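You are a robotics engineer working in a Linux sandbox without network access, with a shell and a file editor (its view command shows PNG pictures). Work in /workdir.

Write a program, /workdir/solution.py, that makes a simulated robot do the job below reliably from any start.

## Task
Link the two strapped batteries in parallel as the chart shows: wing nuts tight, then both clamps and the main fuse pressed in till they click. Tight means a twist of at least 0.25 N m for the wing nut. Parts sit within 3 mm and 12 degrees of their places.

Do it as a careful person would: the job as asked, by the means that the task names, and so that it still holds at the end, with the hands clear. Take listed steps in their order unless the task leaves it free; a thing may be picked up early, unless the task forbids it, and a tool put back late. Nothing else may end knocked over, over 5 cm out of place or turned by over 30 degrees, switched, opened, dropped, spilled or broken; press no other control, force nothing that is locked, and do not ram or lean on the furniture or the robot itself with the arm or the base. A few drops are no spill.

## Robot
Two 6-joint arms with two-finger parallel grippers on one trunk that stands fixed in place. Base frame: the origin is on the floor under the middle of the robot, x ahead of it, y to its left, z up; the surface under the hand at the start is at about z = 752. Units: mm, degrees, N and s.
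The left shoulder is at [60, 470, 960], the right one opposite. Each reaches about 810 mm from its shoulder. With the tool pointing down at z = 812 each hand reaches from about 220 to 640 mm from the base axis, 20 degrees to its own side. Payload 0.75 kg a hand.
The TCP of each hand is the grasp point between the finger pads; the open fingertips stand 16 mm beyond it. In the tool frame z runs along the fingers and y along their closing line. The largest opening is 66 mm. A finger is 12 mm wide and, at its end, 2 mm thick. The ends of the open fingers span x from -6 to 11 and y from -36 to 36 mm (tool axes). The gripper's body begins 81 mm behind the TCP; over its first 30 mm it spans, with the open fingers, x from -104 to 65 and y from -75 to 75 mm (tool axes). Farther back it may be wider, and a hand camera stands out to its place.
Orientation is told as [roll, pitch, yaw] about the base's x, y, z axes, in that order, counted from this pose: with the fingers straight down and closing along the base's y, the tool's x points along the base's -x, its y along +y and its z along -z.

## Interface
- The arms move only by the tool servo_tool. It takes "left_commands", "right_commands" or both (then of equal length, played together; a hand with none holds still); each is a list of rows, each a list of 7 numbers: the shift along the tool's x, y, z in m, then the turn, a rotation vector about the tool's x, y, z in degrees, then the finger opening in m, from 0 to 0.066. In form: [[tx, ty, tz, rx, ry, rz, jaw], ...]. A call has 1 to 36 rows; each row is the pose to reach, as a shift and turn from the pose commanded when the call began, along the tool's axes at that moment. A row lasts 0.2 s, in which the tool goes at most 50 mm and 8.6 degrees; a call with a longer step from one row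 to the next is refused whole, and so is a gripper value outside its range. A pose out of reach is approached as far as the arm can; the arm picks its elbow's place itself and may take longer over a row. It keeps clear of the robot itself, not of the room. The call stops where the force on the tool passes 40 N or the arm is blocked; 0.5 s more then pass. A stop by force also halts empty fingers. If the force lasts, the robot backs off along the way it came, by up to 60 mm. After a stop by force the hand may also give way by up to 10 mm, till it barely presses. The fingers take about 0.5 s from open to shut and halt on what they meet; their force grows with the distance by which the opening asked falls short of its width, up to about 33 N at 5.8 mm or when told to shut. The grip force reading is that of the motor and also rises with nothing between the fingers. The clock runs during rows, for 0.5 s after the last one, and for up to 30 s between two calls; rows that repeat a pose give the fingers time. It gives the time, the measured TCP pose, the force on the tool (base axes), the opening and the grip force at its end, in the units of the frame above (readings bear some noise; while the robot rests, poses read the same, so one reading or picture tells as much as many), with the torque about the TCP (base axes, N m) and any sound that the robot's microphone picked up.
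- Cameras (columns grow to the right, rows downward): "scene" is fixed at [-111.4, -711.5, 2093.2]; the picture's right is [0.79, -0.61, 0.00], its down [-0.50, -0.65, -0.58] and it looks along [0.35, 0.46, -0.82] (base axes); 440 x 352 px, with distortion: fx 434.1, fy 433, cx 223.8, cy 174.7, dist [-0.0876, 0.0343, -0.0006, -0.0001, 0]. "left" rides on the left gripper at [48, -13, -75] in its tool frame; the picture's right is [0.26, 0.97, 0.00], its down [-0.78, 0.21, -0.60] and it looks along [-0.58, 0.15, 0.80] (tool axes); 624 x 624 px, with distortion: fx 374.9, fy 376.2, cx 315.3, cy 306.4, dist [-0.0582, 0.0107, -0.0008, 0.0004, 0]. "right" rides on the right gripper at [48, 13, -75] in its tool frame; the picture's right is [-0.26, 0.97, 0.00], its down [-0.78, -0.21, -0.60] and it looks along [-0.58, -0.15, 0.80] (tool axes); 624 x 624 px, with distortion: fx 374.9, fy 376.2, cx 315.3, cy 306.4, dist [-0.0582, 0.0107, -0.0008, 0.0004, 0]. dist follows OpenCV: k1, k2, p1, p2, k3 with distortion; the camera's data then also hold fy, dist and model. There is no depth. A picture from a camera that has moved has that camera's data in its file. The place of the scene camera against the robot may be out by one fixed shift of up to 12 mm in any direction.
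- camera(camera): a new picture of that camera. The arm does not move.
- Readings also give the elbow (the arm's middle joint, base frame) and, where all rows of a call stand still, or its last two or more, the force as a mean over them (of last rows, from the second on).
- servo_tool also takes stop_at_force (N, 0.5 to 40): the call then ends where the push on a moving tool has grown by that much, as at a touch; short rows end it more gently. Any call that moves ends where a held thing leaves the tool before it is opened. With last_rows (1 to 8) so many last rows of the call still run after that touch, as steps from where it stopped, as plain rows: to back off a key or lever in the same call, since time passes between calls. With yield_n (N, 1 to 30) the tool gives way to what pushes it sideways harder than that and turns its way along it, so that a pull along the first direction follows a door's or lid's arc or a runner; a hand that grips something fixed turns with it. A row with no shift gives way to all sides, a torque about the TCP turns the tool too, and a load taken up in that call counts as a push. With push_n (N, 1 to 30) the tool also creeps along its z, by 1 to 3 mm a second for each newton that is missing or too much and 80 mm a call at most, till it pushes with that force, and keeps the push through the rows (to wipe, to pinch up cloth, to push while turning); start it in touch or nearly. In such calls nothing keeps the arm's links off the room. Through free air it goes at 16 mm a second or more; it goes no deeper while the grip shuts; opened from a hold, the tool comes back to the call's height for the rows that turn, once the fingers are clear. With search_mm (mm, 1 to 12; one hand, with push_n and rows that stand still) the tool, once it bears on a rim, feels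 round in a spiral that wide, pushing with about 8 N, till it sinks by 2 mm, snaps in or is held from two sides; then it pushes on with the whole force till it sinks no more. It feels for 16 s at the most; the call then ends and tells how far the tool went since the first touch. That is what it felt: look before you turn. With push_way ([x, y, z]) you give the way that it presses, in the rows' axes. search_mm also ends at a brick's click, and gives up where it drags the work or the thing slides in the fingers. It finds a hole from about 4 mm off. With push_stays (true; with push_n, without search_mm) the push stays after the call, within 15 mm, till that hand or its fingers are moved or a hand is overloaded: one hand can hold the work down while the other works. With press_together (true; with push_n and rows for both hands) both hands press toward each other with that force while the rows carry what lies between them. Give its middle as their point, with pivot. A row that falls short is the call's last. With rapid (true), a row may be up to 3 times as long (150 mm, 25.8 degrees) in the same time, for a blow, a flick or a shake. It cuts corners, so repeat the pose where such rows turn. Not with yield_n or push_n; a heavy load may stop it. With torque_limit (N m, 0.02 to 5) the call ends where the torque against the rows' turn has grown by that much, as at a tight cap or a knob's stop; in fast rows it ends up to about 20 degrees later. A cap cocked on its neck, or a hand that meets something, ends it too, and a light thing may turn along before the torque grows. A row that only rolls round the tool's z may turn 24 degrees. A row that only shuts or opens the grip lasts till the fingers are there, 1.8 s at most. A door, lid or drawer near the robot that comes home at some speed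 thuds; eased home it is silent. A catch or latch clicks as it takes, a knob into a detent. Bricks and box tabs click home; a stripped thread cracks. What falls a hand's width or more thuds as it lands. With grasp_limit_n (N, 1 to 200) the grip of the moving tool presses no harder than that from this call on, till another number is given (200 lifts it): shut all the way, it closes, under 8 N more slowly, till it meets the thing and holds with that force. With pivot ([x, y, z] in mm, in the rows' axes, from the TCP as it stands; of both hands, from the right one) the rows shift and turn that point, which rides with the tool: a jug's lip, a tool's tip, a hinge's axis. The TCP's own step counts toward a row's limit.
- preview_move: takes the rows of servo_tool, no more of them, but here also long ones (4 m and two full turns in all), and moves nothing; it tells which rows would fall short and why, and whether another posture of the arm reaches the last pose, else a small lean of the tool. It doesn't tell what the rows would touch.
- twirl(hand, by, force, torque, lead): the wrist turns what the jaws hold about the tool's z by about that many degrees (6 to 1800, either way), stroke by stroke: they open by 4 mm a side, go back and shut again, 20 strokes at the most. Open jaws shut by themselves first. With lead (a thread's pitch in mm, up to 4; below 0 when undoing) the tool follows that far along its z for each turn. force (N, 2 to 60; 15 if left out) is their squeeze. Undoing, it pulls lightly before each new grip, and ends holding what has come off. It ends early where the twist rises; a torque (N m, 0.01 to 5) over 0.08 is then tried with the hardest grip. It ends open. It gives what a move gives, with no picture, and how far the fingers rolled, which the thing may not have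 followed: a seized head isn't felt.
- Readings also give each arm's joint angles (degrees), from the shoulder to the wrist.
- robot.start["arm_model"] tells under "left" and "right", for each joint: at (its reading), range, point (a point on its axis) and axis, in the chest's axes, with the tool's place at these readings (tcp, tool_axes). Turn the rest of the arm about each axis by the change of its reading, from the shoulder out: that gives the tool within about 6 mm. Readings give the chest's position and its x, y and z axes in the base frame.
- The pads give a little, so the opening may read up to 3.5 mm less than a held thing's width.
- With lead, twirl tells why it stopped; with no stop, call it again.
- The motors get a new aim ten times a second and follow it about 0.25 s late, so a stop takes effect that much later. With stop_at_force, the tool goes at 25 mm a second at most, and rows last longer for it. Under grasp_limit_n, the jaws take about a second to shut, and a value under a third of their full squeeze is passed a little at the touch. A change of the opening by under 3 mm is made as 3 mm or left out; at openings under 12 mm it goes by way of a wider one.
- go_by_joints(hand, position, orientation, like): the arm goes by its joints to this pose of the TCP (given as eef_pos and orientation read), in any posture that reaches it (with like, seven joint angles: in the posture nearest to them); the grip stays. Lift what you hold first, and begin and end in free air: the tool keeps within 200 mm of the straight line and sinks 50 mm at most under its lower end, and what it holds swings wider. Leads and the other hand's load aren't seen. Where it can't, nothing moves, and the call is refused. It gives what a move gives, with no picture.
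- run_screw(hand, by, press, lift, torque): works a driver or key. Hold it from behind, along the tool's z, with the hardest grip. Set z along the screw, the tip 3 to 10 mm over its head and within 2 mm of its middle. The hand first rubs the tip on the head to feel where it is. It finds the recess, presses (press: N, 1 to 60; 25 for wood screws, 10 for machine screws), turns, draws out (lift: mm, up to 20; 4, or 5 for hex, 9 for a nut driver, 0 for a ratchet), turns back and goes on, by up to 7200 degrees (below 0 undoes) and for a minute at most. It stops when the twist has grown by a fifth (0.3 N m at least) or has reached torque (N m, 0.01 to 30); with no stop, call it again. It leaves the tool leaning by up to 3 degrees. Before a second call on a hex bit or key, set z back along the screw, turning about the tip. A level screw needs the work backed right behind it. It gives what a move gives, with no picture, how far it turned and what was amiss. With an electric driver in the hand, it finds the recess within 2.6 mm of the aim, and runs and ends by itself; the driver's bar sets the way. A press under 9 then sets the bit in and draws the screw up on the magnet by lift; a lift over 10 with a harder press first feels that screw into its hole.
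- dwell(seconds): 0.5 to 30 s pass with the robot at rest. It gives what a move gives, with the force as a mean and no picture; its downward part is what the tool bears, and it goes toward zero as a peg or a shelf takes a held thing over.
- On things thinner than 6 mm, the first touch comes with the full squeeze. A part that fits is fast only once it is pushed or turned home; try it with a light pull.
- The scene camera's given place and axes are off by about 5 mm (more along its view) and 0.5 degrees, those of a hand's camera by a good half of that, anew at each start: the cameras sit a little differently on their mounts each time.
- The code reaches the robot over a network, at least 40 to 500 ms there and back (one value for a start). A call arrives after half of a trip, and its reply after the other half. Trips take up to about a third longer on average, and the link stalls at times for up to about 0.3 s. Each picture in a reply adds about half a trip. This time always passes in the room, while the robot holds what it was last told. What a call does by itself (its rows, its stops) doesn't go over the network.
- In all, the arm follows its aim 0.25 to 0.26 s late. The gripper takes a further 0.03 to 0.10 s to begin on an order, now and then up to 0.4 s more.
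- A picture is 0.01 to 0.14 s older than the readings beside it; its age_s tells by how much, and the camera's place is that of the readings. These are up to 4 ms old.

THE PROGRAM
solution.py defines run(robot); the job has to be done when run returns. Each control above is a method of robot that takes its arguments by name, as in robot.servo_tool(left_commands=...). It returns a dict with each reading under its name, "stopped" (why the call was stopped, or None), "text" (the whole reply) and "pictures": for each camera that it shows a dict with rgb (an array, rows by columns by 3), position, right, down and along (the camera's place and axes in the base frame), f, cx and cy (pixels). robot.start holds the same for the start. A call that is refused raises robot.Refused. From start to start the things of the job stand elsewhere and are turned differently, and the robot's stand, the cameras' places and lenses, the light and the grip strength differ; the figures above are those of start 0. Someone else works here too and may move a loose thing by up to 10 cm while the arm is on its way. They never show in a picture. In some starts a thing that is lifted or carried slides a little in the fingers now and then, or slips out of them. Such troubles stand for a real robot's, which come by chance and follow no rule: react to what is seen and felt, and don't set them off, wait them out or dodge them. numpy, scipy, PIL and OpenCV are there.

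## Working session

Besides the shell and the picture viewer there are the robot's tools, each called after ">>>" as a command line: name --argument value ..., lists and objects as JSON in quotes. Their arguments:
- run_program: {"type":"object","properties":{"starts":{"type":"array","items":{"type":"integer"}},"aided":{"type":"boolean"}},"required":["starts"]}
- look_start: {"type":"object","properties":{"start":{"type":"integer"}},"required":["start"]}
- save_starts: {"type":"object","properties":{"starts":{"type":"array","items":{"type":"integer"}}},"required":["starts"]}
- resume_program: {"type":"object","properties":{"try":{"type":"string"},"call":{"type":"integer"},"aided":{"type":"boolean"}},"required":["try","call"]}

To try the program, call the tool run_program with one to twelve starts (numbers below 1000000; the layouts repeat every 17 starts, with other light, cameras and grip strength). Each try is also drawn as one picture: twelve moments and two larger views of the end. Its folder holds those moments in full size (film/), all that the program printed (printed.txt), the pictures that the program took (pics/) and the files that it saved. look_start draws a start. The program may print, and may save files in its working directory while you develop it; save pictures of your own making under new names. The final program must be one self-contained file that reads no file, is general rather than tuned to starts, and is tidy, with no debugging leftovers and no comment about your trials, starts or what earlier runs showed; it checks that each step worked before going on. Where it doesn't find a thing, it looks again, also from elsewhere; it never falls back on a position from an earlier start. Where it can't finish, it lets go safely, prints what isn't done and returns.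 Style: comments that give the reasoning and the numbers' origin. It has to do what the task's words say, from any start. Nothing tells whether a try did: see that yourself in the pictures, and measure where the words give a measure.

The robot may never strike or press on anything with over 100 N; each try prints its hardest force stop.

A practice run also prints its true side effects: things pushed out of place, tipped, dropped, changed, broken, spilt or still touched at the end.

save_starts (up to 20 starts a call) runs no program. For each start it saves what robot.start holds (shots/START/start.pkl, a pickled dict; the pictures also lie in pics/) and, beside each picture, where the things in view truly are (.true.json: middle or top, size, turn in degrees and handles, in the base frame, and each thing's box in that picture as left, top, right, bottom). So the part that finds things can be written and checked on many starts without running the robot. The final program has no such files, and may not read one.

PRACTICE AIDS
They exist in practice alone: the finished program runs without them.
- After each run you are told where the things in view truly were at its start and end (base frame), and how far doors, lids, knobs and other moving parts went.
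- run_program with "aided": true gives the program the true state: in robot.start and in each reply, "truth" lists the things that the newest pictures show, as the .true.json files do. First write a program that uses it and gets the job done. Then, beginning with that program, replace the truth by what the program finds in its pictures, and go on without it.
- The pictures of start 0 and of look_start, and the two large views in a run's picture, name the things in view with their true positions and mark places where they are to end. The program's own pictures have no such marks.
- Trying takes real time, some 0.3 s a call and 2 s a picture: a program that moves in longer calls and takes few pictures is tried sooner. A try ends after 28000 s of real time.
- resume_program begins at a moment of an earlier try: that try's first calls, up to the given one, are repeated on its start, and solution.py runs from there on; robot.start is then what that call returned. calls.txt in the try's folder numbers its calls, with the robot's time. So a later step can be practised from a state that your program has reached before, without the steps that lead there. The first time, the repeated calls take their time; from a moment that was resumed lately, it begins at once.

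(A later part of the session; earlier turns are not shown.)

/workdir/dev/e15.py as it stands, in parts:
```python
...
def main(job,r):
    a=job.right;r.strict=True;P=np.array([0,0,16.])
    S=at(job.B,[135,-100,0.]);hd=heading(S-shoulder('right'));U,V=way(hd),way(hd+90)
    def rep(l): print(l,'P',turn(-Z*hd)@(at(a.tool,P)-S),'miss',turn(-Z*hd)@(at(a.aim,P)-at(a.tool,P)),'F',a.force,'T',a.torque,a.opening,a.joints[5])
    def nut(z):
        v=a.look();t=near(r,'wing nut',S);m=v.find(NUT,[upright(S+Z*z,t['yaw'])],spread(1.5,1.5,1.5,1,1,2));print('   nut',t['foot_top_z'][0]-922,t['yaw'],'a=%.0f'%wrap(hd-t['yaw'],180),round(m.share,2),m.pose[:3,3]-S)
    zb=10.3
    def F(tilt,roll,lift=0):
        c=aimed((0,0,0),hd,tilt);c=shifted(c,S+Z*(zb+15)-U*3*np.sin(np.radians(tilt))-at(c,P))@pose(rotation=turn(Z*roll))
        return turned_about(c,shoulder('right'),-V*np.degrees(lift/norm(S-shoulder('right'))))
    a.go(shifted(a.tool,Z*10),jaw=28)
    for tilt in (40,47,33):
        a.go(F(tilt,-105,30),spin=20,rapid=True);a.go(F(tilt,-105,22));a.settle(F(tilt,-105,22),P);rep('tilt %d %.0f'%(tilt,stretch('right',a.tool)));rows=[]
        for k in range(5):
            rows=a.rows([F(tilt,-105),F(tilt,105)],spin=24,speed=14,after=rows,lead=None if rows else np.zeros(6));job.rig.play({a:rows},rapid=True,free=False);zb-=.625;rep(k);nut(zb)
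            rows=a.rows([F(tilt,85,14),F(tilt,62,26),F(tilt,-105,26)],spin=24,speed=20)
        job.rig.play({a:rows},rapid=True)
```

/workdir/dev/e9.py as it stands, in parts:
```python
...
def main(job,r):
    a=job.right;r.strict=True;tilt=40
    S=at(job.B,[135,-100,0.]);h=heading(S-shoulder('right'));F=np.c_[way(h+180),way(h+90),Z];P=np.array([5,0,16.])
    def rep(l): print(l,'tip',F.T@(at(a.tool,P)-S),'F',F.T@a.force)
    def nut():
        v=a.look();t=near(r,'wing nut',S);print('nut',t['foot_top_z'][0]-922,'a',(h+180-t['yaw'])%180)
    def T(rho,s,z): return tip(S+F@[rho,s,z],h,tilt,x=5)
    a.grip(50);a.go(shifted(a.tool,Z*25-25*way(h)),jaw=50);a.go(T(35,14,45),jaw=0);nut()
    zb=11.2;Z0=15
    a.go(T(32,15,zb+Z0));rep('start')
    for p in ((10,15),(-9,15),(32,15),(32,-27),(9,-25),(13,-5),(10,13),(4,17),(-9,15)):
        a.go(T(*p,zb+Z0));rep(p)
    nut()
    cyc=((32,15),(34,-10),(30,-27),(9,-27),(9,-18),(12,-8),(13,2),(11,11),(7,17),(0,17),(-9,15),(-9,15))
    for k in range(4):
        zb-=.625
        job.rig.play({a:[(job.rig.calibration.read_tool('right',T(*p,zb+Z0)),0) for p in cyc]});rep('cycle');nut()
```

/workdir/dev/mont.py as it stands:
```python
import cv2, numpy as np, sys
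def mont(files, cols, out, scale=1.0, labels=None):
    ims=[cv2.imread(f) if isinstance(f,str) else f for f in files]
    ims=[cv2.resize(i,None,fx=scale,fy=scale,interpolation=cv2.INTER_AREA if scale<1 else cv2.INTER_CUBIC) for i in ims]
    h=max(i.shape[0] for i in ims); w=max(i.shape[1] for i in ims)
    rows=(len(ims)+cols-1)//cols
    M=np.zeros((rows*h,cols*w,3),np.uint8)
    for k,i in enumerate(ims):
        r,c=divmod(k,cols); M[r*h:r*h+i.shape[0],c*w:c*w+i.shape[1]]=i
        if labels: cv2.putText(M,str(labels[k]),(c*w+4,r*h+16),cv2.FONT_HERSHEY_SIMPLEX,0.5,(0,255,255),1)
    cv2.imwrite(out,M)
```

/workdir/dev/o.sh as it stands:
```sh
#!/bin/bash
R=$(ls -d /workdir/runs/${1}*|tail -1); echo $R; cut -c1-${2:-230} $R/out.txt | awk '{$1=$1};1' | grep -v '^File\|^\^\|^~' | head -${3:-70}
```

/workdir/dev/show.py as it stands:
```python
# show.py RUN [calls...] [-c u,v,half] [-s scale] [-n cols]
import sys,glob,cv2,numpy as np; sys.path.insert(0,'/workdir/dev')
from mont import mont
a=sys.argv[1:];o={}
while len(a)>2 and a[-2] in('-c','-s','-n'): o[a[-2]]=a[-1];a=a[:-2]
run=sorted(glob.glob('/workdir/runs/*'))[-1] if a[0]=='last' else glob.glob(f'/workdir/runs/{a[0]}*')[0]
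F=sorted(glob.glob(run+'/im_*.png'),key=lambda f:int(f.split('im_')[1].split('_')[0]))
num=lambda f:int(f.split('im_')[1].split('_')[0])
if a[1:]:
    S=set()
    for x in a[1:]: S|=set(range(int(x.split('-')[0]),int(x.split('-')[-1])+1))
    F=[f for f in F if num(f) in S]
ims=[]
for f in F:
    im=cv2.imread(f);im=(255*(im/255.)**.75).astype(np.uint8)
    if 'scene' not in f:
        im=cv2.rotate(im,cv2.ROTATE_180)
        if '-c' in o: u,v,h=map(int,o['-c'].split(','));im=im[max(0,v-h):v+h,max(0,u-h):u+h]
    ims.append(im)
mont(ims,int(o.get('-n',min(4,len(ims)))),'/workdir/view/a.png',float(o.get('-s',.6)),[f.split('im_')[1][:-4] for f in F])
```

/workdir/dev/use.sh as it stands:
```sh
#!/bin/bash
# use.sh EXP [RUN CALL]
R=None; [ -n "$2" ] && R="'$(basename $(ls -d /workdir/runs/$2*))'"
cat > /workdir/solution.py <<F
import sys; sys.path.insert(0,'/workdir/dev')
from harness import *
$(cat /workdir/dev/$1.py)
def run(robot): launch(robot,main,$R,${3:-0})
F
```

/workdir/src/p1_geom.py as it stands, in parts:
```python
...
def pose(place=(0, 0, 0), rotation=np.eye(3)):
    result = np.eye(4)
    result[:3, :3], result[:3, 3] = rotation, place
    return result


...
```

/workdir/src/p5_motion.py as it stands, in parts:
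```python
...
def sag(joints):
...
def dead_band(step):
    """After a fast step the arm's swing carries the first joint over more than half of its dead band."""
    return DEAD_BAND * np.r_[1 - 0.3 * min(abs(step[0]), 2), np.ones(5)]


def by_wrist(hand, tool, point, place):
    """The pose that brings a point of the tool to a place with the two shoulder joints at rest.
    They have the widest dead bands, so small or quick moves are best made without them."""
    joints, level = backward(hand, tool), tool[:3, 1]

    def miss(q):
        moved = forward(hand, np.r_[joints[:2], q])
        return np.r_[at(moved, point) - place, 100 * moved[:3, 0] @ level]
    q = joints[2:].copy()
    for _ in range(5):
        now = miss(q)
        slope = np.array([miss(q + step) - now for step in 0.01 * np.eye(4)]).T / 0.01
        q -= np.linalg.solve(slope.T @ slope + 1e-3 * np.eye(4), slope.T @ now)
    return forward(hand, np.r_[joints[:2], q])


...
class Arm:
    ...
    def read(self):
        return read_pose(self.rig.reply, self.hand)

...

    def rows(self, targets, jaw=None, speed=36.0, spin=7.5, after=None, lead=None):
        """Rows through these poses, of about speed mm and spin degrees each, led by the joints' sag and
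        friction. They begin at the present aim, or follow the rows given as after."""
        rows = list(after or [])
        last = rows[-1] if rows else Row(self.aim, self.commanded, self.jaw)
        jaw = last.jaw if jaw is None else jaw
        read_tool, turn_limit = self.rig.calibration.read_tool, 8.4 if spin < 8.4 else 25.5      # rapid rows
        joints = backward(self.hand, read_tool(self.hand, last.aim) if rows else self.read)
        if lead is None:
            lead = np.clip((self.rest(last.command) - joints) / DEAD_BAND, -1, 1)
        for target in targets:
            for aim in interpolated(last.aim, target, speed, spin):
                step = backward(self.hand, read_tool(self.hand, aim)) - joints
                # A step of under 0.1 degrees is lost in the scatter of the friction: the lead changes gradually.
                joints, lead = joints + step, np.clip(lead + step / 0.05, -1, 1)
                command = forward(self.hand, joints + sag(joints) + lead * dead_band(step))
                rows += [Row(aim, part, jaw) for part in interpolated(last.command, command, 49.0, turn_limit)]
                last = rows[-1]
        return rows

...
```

View /workdir/view/a.png

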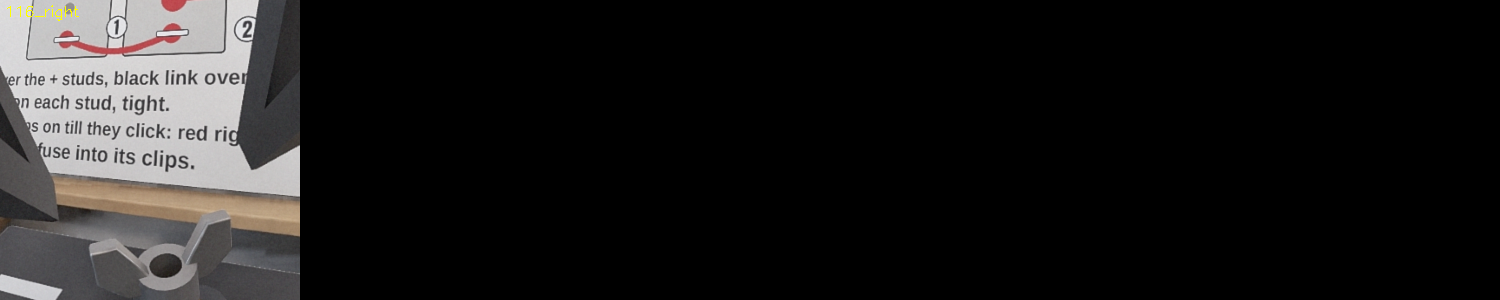

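```bash
cd /workdir; sed -i 's/a.rows(\[F(tilt,-105),F(tilt,105)\]/a.rows([F(tilt,-105),F(tilt,-11.7),F(tilt,105)]/' dev/e15.py; dev/use.sh e15 023 116
```

```text
(no output)
```

>>> resume_program --try "023_start0" --call 116 --aided true

```text
start 0: the program ran to its end; ended at 198 s after 49 calls; force stops 0; side effects: none; picture: runs/026_start0/film.png
truly, at the start (base frame, mm): red ring lug middle [266.0, -259.0, 746.0], turned -95.0 degrees; red ring lug middle [331.0, -409.0, 746.0], turned 141.0 degrees; black ring lug middle [315.0, 541.0, 746.0], turned -69.0 degrees; black ring lug middle [296.0, 379.0, 746.0], turned 55.0 degrees; wing nut middle [365.0, -215.0, 751.0], turned -33.0 degrees; wing nut middle [363.0, -319.0, 751.0], turned 14.0 degrees; red push-on clamp middle [630.0, -429.0, 752.0], turned 174.0 degrees; wing nut middle [411.0, 356.0, 751.0], turned -22.0 degrees; wing nut middle [363.0, 401.0, 751.0], turned 5.0 degrees; black push-on clamp middle [607.0, 566.0, 752.0], turned 5.0 degrees; main fuse middle [583.0, 501.0, 759.0], turned -3.0 degrees; red link middle [275.0, -344.0, 745.0]
truly, at the end (base frame, mm): red ring lug middle [302.0, 151.0, 929.0], turned -127.0 degrees; red ring lug middle [277.0, -11.0, 929.0], turned 109.0 degrees; black ring lug middle [315.0, 541.0, 746.0], turned -69.0 degrees; black ring lug middle [296.0, 379.0, 746.0], turned 55.0 degrees; wing nut middle [555.0, -30.0, 943.0], turned -73.0 degrees; red push-on clamp middle [630.0, -429.0, 752.0], turned 174.0 degrees; wing nut middle [411.0, 356.0, 751.0], turned -22.0 degrees; wing nut middle [363.0, 401.0, 751.0], turned 5.0 degrees; black push-on clamp middle [607.0, 566.0, 752.0], turned 5.0 degrees; main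 fuse middle [583.0, 501.0, 759.0], turned -3.0 degrees; battery chart middle [789.0, 70.0, 1003.0], turned -90.0 degrees; red link middle [264.0, 74.0, 925.0]; black link middle [331.0, 457.0, 745.0]; black feed middle [497.0, 467.0, 745.0]; red feed middle [491.0, -332.0, 745.0]; fuse rest middle [583.0, 499.0, 746.0], turned -3.0 degrees
```

```bash
cd /workdir; dev/o.sh; python dev/show.py last -c 312,360,150 -s 1 -n 5
```

```text
/workdir/runs/026_start0
[122 t116] tilt 40 545 P [-2.42 -1.11 46.19] miss [0.55 1.11 1.01] F [-3.6 -3.5 -0.7] T [ 0.06 -0.01 -0.04] 27.7 -106.9
[123 t119] 0 P [-2.39 0.41 23.25] miss [ 0.46 -0.41 2.05] F [0.8 0.1 1.3] T [-0.1 0. 0.04] 27.7 101.9
[124 t119] nut 11.0 -115.0 a=-23 0.82 [ 0.7 1.95 10.82]
[125 t124] 1 P [-2.38 1.95 24.98] miss [ 0.46 -1.95 -0.3 ] F [-1.9 -2.3 0. ] T [-0.04 0.04 0.03] 27.7 102.0
[126 t124] nut 11.0 -145.0 a=7 0.79 [ 0.07 1.88 10.91]
[127 t129] 2 P [-2.51 -1.92 21.97] miss [0.58 1.92 2.08] F [-2.2 -2.7 0.3] T [0. 0.08 0.03] 27.7 102.1
[128 t129] nut 11.0 -139.0 a=1 0.77 [ 0.39 2.08 10.64]
[129 t134] 3 P [-0.5 2.93 26.98] miss [-1.43 -2.93 -3.56] F [-2.7 -2.8 0. ] T [ 0. -0.06 0.04] 27.7 102.1
[130 t134] nut 10.0 157.0 a=65 0.8 [ 0.71 1.92 10.53]
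[131 t138] 4 P [-1.72 -2.74 21.59] miss [-0.21 2.74 1.21] F [-2. -1.3 0.5] T [-0.03 0.03 0.02] 27.9 102.3
[132 t138] nut 10.0 152.0 a=70 0.79 [ 0.51 1.92 10.42]
[138 t145] tilt 47 519 P [-1.91 -0.37 45.23] miss [-0.13 0.37 -1.16] F [-3.7 -3.7 0.3] T [ 0.06 -0.05 -0.03] 27.7 -106.8
[139 t148] 0 P [-2.23 2.58 21.76] miss [ 0.03 -2.58 0.41] F [-0.8 -0.1 0.1] T [-0.04 -0.02 0.02] 27.7 102.0
[140 t148] nut 10.0 149.0 a=73 0.8 [ 0.8 1.82 10.18]
[141 t152] 1 P [-2.3 -1.87 18.96] miss [0.11 1.87 2.59] F [0.9 1.2 1.1] T [-0.05 0.03 0.02] 27.9 101.8
[142 t152] nut 10.0 147.0 a=75 0.79 [ 0.62 2.03 10.27]
[143 t157] 2 P [-2.19 6.12 22.21] miss [-0.01 -6.12 -1.29] F [-3.7 -2.8 -0.4] T [ 0.05 -0.08 -0.01] 27.7 102.1
[144 t157] nut 10.0 147.0 a=75 0.83 [ 1.09 1.7 10.01]
[145 t162] 3 P [-1.71 -2.03 23.57] miss [-0.48 2.03 -3.27] F [-1.1 0.4 1.3] T [-0.01 -0.08 0.01] 27.7 101.7
[146 t162] nut 10.0 99.0 a=-57 0.78 [ 0.6 1.93 10.22]
[147 t167] 4 P [-2.32 1.44 21.32] miss [ 0.12 -1.44 -1.65] F [-2. -2.8 1.4] T [ 0.05 -0.01 0.01] 27.7 102.5
[148 t167] nut 10.0 38.0 a=4 0.76 [0.95 1.91 9.72]
[154 t173] tilt 33 567 P [-0.97 -0.39 41.73] miss [-0.4 0.39 -0.76] F [-1.4 -0.3 5.5] T [-0.01 0. -0.05] 27.4 -107.8
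[155 t176] 0 P [-1.67 1.91 20.23] miss [ 0.04 -1.91 -1.18] F [-1.1 0.4 1. ] T [-0.03 -0.01 0. ] 27.7 102.4
[156 t176] nut 10.0 -26.0 a=68 0.74 [0.68 1.99 9.37]
[157 t181] 1 P [-1.94 26.82 18.01] miss [ 0.31 -26.82 0.41] F [-5.1 3. -0.5] T [-0.07 -0.01 0.19] 27.7 102.7
[158 t181] nut 10.0 -55.0 a=-83 0.8 [1.75 1.19 8.07]
[159 t186] 2 P [-3.76 13.73 12.09] miss [ 2.13 -13.73 5.71] F [-3. 2.2 0.9] T [-0.09 0.03 0.08] 27.7 102.6
[160 t186] nut 9.0 -106.0 a=-32 0.74 [1.86 1.37 7.71]
[161 t190] 3 P [-2.01 12.77 14.79] miss [ 0.38 -12.77 2.39] F [-4.4 2.1 0.3] T [-0.04 -0.03 0.13] 27.7 102.1
[162 t190] nut 9.0 -117.0 a=-21 0.79 [1.19 1.72 8.42]
[163 t195] 4 P [-2.1 14. 13.38] miss [ 0.47 -14. 3.17] F [-1.2 3.1 0.3] T [-0.02 0. 0.08] 27.6 102.4
[164 t195] nut 9.0 -110.0 a=-28 0.78 [1.45 1.71 8.37]
[165 t198] real 157
```

View /workdir/view/a.png

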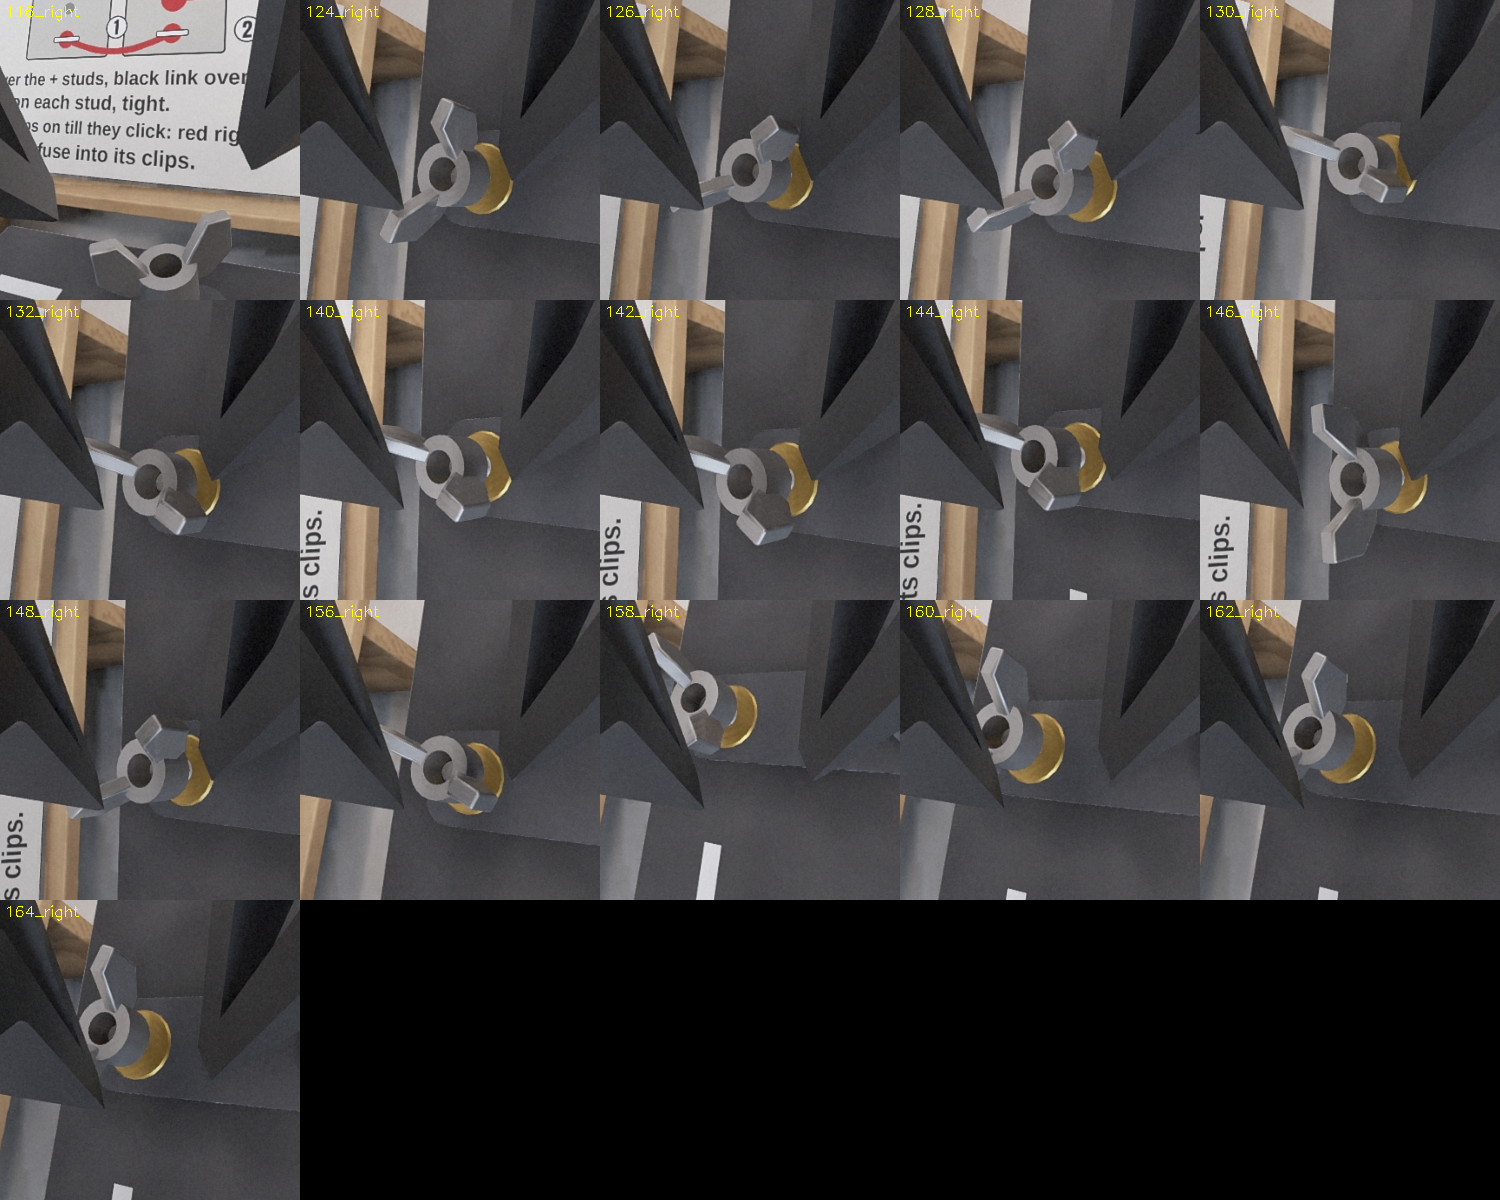

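```bash
cd /workdir; python - <<'E'
p='/workdir/src/p5_motion.py';s=open(p).read()
s=s.replace("after=None, lead=None):","after=None, led=1.0):")
s=s.replace("        if lead is None:\n            lead = np.clip(","        lead = np.clip(")
s=s.replace("sag(joints) + lead * dead_band(step))","sag(joints) + led * lead * dead_band(step))")
open(p,'w').write(s)
s=open('/workdir/dev/e15.py').read()
s=s.replace("S+Z*(zb+15)-U*3*np.sin(np.radians(tilt))","S+Z*(zb+13+12*np.sin(np.radians(tilt)))").replace("zb=10.3","zb=10.9;S=S+[.6,1.9,0];LED=np.array([0,1,0,0,0,0])")
s=s.replace("lead=None if rows else np.zeros(6))","led=LED)").replace("zb-=.625;rep(k);nut(zb)","rep(k);zb=nut(zb-.6)").replace("m.pose[:3,3]-S)","m.pose[:3,3]-S);return m.pose[2,3]-S[2]")
s=s.replace("F(tilt,85,14),F(tilt,62,26),F(tilt,-105,26)],spin=24,speed=20)","F(tilt,85,9),F(tilt,62,18),F(tilt,-105,18)],spin=24,speed=20,led=LED)").replace("-105,22","-105,18").replace("range(5)","range(4)").replace("speed=14","speed=10")
open('/workdir/dev/e15.py','w').write(s)
E
dev/use.sh e15 023 116
```

```text
(no output)
```

>>> resume_program --try "023_start0" --call 116 --aided true

```text
start 0: the program ran to its end; ended at 183 s after 42 calls; force stops 0; side effects: none; picture: runs/027_start0/film.png
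truly, at the start (base frame, mm): red ring lug middle [266.0, -259.0, 746.0], turned -95.0 degrees; red ring lug middle [331.0, -409.0, 746.0], turned 141.0 degrees; black ring lug middle [315.0, 541.0, 746.0], turned -69.0 degrees; black ring lug middle [296.0, 379.0, 746.0], turned 55.0 degrees; wing nut middle [365.0, -215.0, 751.0], turned -33.0 degrees; wing nut middle [363.0, -319.0, 751.0], turned 14.0 degrees; red push-on clamp middle [630.0, -429.0, 752.0], turned 174.0 degrees; wing nut middle [411.0, 356.0, 751.0], turned -22.0 degrees; wing nut middle [363.0, 401.0, 751.0], turned 5.0 degrees; black push-on clamp middle [607.0, 566.0, 752.0], turned 5.0 degrees; main fuse middle [583.0, 501.0, 759.0], turned -3.0 degrees; red link middle [275.0, -344.0, 745.0]
truly, at the end (base frame, mm): red ring lug middle [302.0, 151.0, 929.0], turned -127.0 degrees; red ring lug middle [277.0, -11.0, 929.0], turned 109.0 degrees; black ring lug middle [315.0, 541.0, 746.0], turned -69.0 degrees; black ring lug middle [296.0, 379.0, 746.0], turned 55.0 degrees; wing nut middle [555.0, -30.0, 943.0], turned -86.0 degrees; red push-on clamp middle [630.0, -429.0, 752.0], turned 174.0 degrees; wing nut middle [411.0, 356.0, 751.0], turned -22.0 degrees; wing nut middle [363.0, 401.0, 751.0], turned 5.0 degrees; black push-on clamp middle [607.0, 566.0, 752.0], turned 5.0 degrees; main fuse middle [583.0, 501.0, 759.0], turned -3.0 degrees; battery chart middle [789.0, 70.0, 1003.0], turned -90.0 degrees; red link middle [264.0, 74.0, 925.0]; black link middle [331.0, 457.0, 745.0]; black feed middle [497.0, 467.0, 745.0]; red feed middle [491.0, -332.0, 745.0]; fuse rest middle [583.0, 499.0, 746.0], turned -3.0 degrees
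```

```bash
cd /workdir; dev/o.sh; python dev/show.py last -c 312,360,130 -s 1 -n 5
```

```text
/workdir/runs/027_start0
[121 t116] tilt 40 547 P [-0.2 -0.23 49.46] miss [0.12 0.23 0.12] F [1.4 1.6 1.6] T [-0.01 0.02 -0.06] 27.7 -107.2
[122 t119] 0 P [ -0.16 -26.31 34.54] miss [ 0.16 26.31 -2.93] F [ 1. -5.9 5.9] T [-0.13 0.09 0.14] 27.9 102.3
[123 t119] nut 11.0 -110.0 a=-28 0.81 [ 0.13 0.22 10.57]
[124 t124] 1 P [-1.03 -9.85 30.33] miss [1.03 9.85 0.95] F [-1.9 -4.7 0.2] T [ 0.04 -0.03 0.02] 27.9 101.8
[125 t124] nut 10.0 -171.0 a=33 0.8 [-0.46 0.27 11.02]
[126 t128] 2 P [-0.11 0.49 28.44] miss [ 0.11 -0.49 3.3 ] F [-1.6 -1. 0.3] T [-0.06 -0.04 0.04] 27.9 101.7
[127 t128] nut 10.0 156.0 a=66 0.79 [-0.25 0.12 10.87]
[128 t133] 3 P [ 1.17 -2.32 32.55] miss [-1.17 2.32 -0.97] F [-1.1 -1.2 0.9] T [ 0.05 -0.02 0.06] 27.7 102.4
[129 t133] nut 10.0 131.0 a=-89 0.81 [-0.14 0.47 10.57]
[135 t139] tilt 47 526 P [ 0.36 -0.33 50.63] miss [-0.46 0.33 -0.32] F [-1.6 -1.8 0.7] T [ 0.02 -0.09 0.02] 27.7 -106.3
[136 t142] 0 P [-0.08 -2.26 34.02] miss [ 0.08 2.26 -1.68] F [-1.3 -1.7 0. ] T [-0.02 -0.02 -0.02] 27.7 102.2
[137 t142] nut 10.0 128.0 a=-86 0.8 [-0.23 0.17 10.53]
[138 t147] 1 P [-0.14 -4.43 32.65] miss [ 0.14 4.43 -0.35] F [-1.5 -1.8 -0.5] T [ 0.07 -0.05 0.05] 27.7 103.3
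[139 t147] nut 10.0 129.0 a=-87 0.8 [-0.13 0.2 10.31]
[140 t152] 2 P [-0.72 -3.94 32.18] miss [ 0.72 3.94 -0.1 ] F [-1.3 -3.3 0.2] T [ 0.04 -0.03 0.01] 27.7 102.8
[141 t152] nut 10.0 123.0 a=-81 0.79 [-0.02 0.12 10.43]
[142 t156] 3 P [ -1.74 -25.06 31.93] miss [ 1.74 25.06 0.27] F [-2.1 -7. 1.9] T [ 0. -0.03 0.08] 28.1 102.5
[143 t156] nut 10.0 67.0 a=-25 0.77 [-0.11 0.31 10.18]
[149 t163] tilt 33 574 P [-0.51 0.07 47.2 ] miss [ 0.48 -0.07 0.48] F [-3.6 -4. -2.1] T [ 0.04 -0.07 0.01] 27.7 -106.3
[150 t166] 0 P [ -3.2 -13.63 27.7 ] miss [ 3.2 13.63 2.02] F [-7.1 -8.8 0.4] T [-0.05 -0.07 0.12] 28.7 101.5
[151 t166] nut 10.0 31.0 a=11 0.78 [-0.24 0.46 10.14]
[152 t170] 1 P [ 0.5 -2.11 28.72] miss [-0.5 2.11 0.96] F [1.8 0.9 2. ] T [-0.02 0.08 0.04] 27.7 102.2
[153 t170] nut 10.0 -22.0 a=64 0.8 [-0.3 0.35 10.21]
[154 t175] 2 P [-0.26 -3.45 30.12] miss [ 0.26 3.45 -0.37] F [-0.9 -1.4 0.2] T [-0.07 -0.03 0. ] 27.7 102.3
[155 t175] nut 10.0 -53.0 a=-85 0.79 [-0.31 0.32 10.04]
[156 t180] 3 P [ -2.91 -27.65 28.02] miss [ 2.91 27.65 1.56] F [-2.4 -8.6 0.8] T [-0.1 0.02 0.11] 28.5 102.0
[157 t180] nut 9.0 -86.0 a=-52 0.79 [-0.03 0.3 9.9 ]
[158 t183] real 97
```

View /workdir/view/a.png

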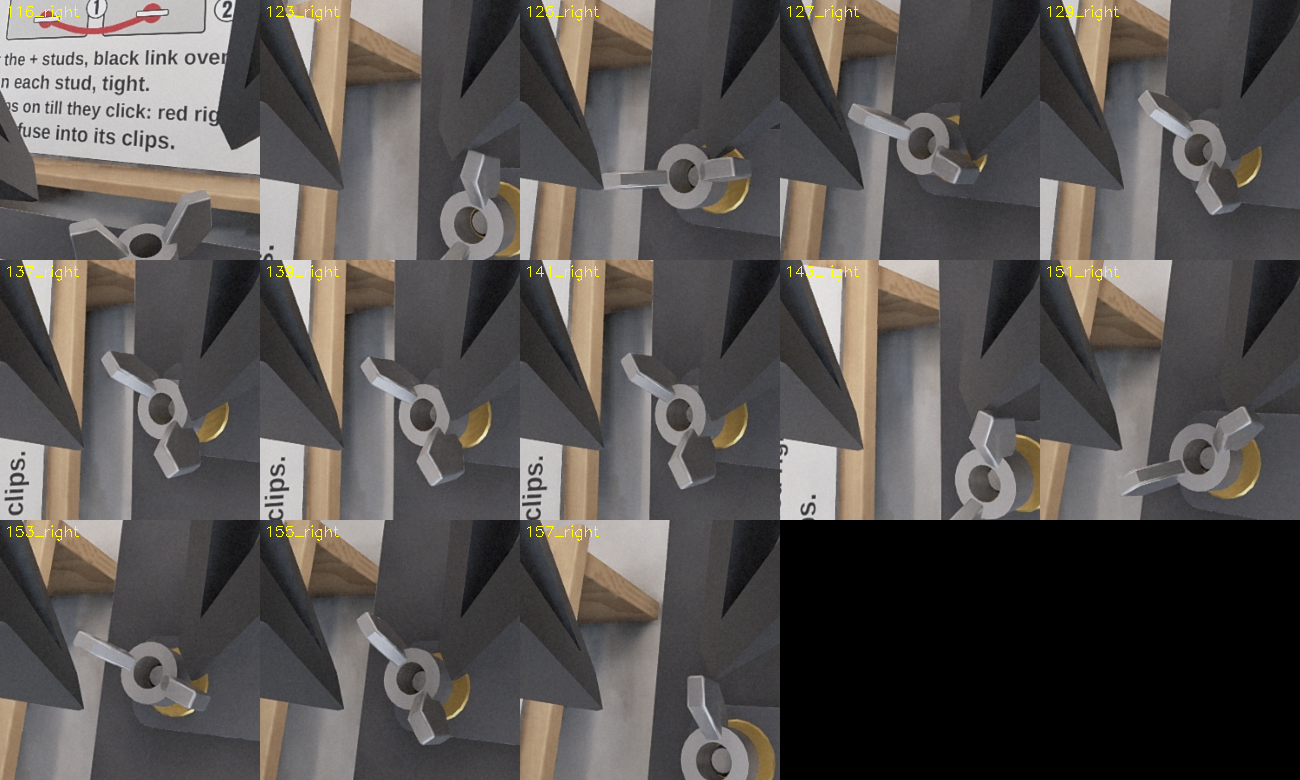

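```bash
cd /workdir; wc -l src/*.py dev/*.py
```

```text
   147 src/p1_geom.py
   292 src/p2_vision.py
   128 src/p3_models.py
   154 src/p4_calib.py
   204 src/p5_motion.py
    47 src/p6_job.py
    23 dev/ba.py
    24 dev/banks.py
    42 dev/base0.py
    13 dev/cam0.py
    14 dev/e1.py
    19 dev/e10.py
    15 dev/e11.py
    21 dev/e12.py
    13 dev/e13.py
     7 dev/e14.py
    18 dev/e15.py
    12 dev/e2.py
    12 dev/e3.py
    15 dev/e4.py
    16 dev/e5.py
    21 dev/e6.py
    29 dev/e7.py
    18 dev/e8.py
    18 dev/e9.py
    27 dev/fit1.py
    20 dev/fr.py
    17 dev/fr2.py
    15 dev/fr3.py
    25 dev/fr4.py
    17 dev/fr5.py
    17 dev/fr6.py
    35 dev/g_batt.py
    28 dev/g_fing.py
    67 dev/g_parts.py
    47 dev/g_parts2.py
    63 dev/harness.py
    15 dev/jl.py
    22 dev/kin0.py
    64 dev/lib.py
    11 dev/mont.py
    22 dev/ortho.py
    53 dev/sfm.py
    20 dev/show.py
    14 dev/t_first.py
    19 dev/x.py
  1940 total
```

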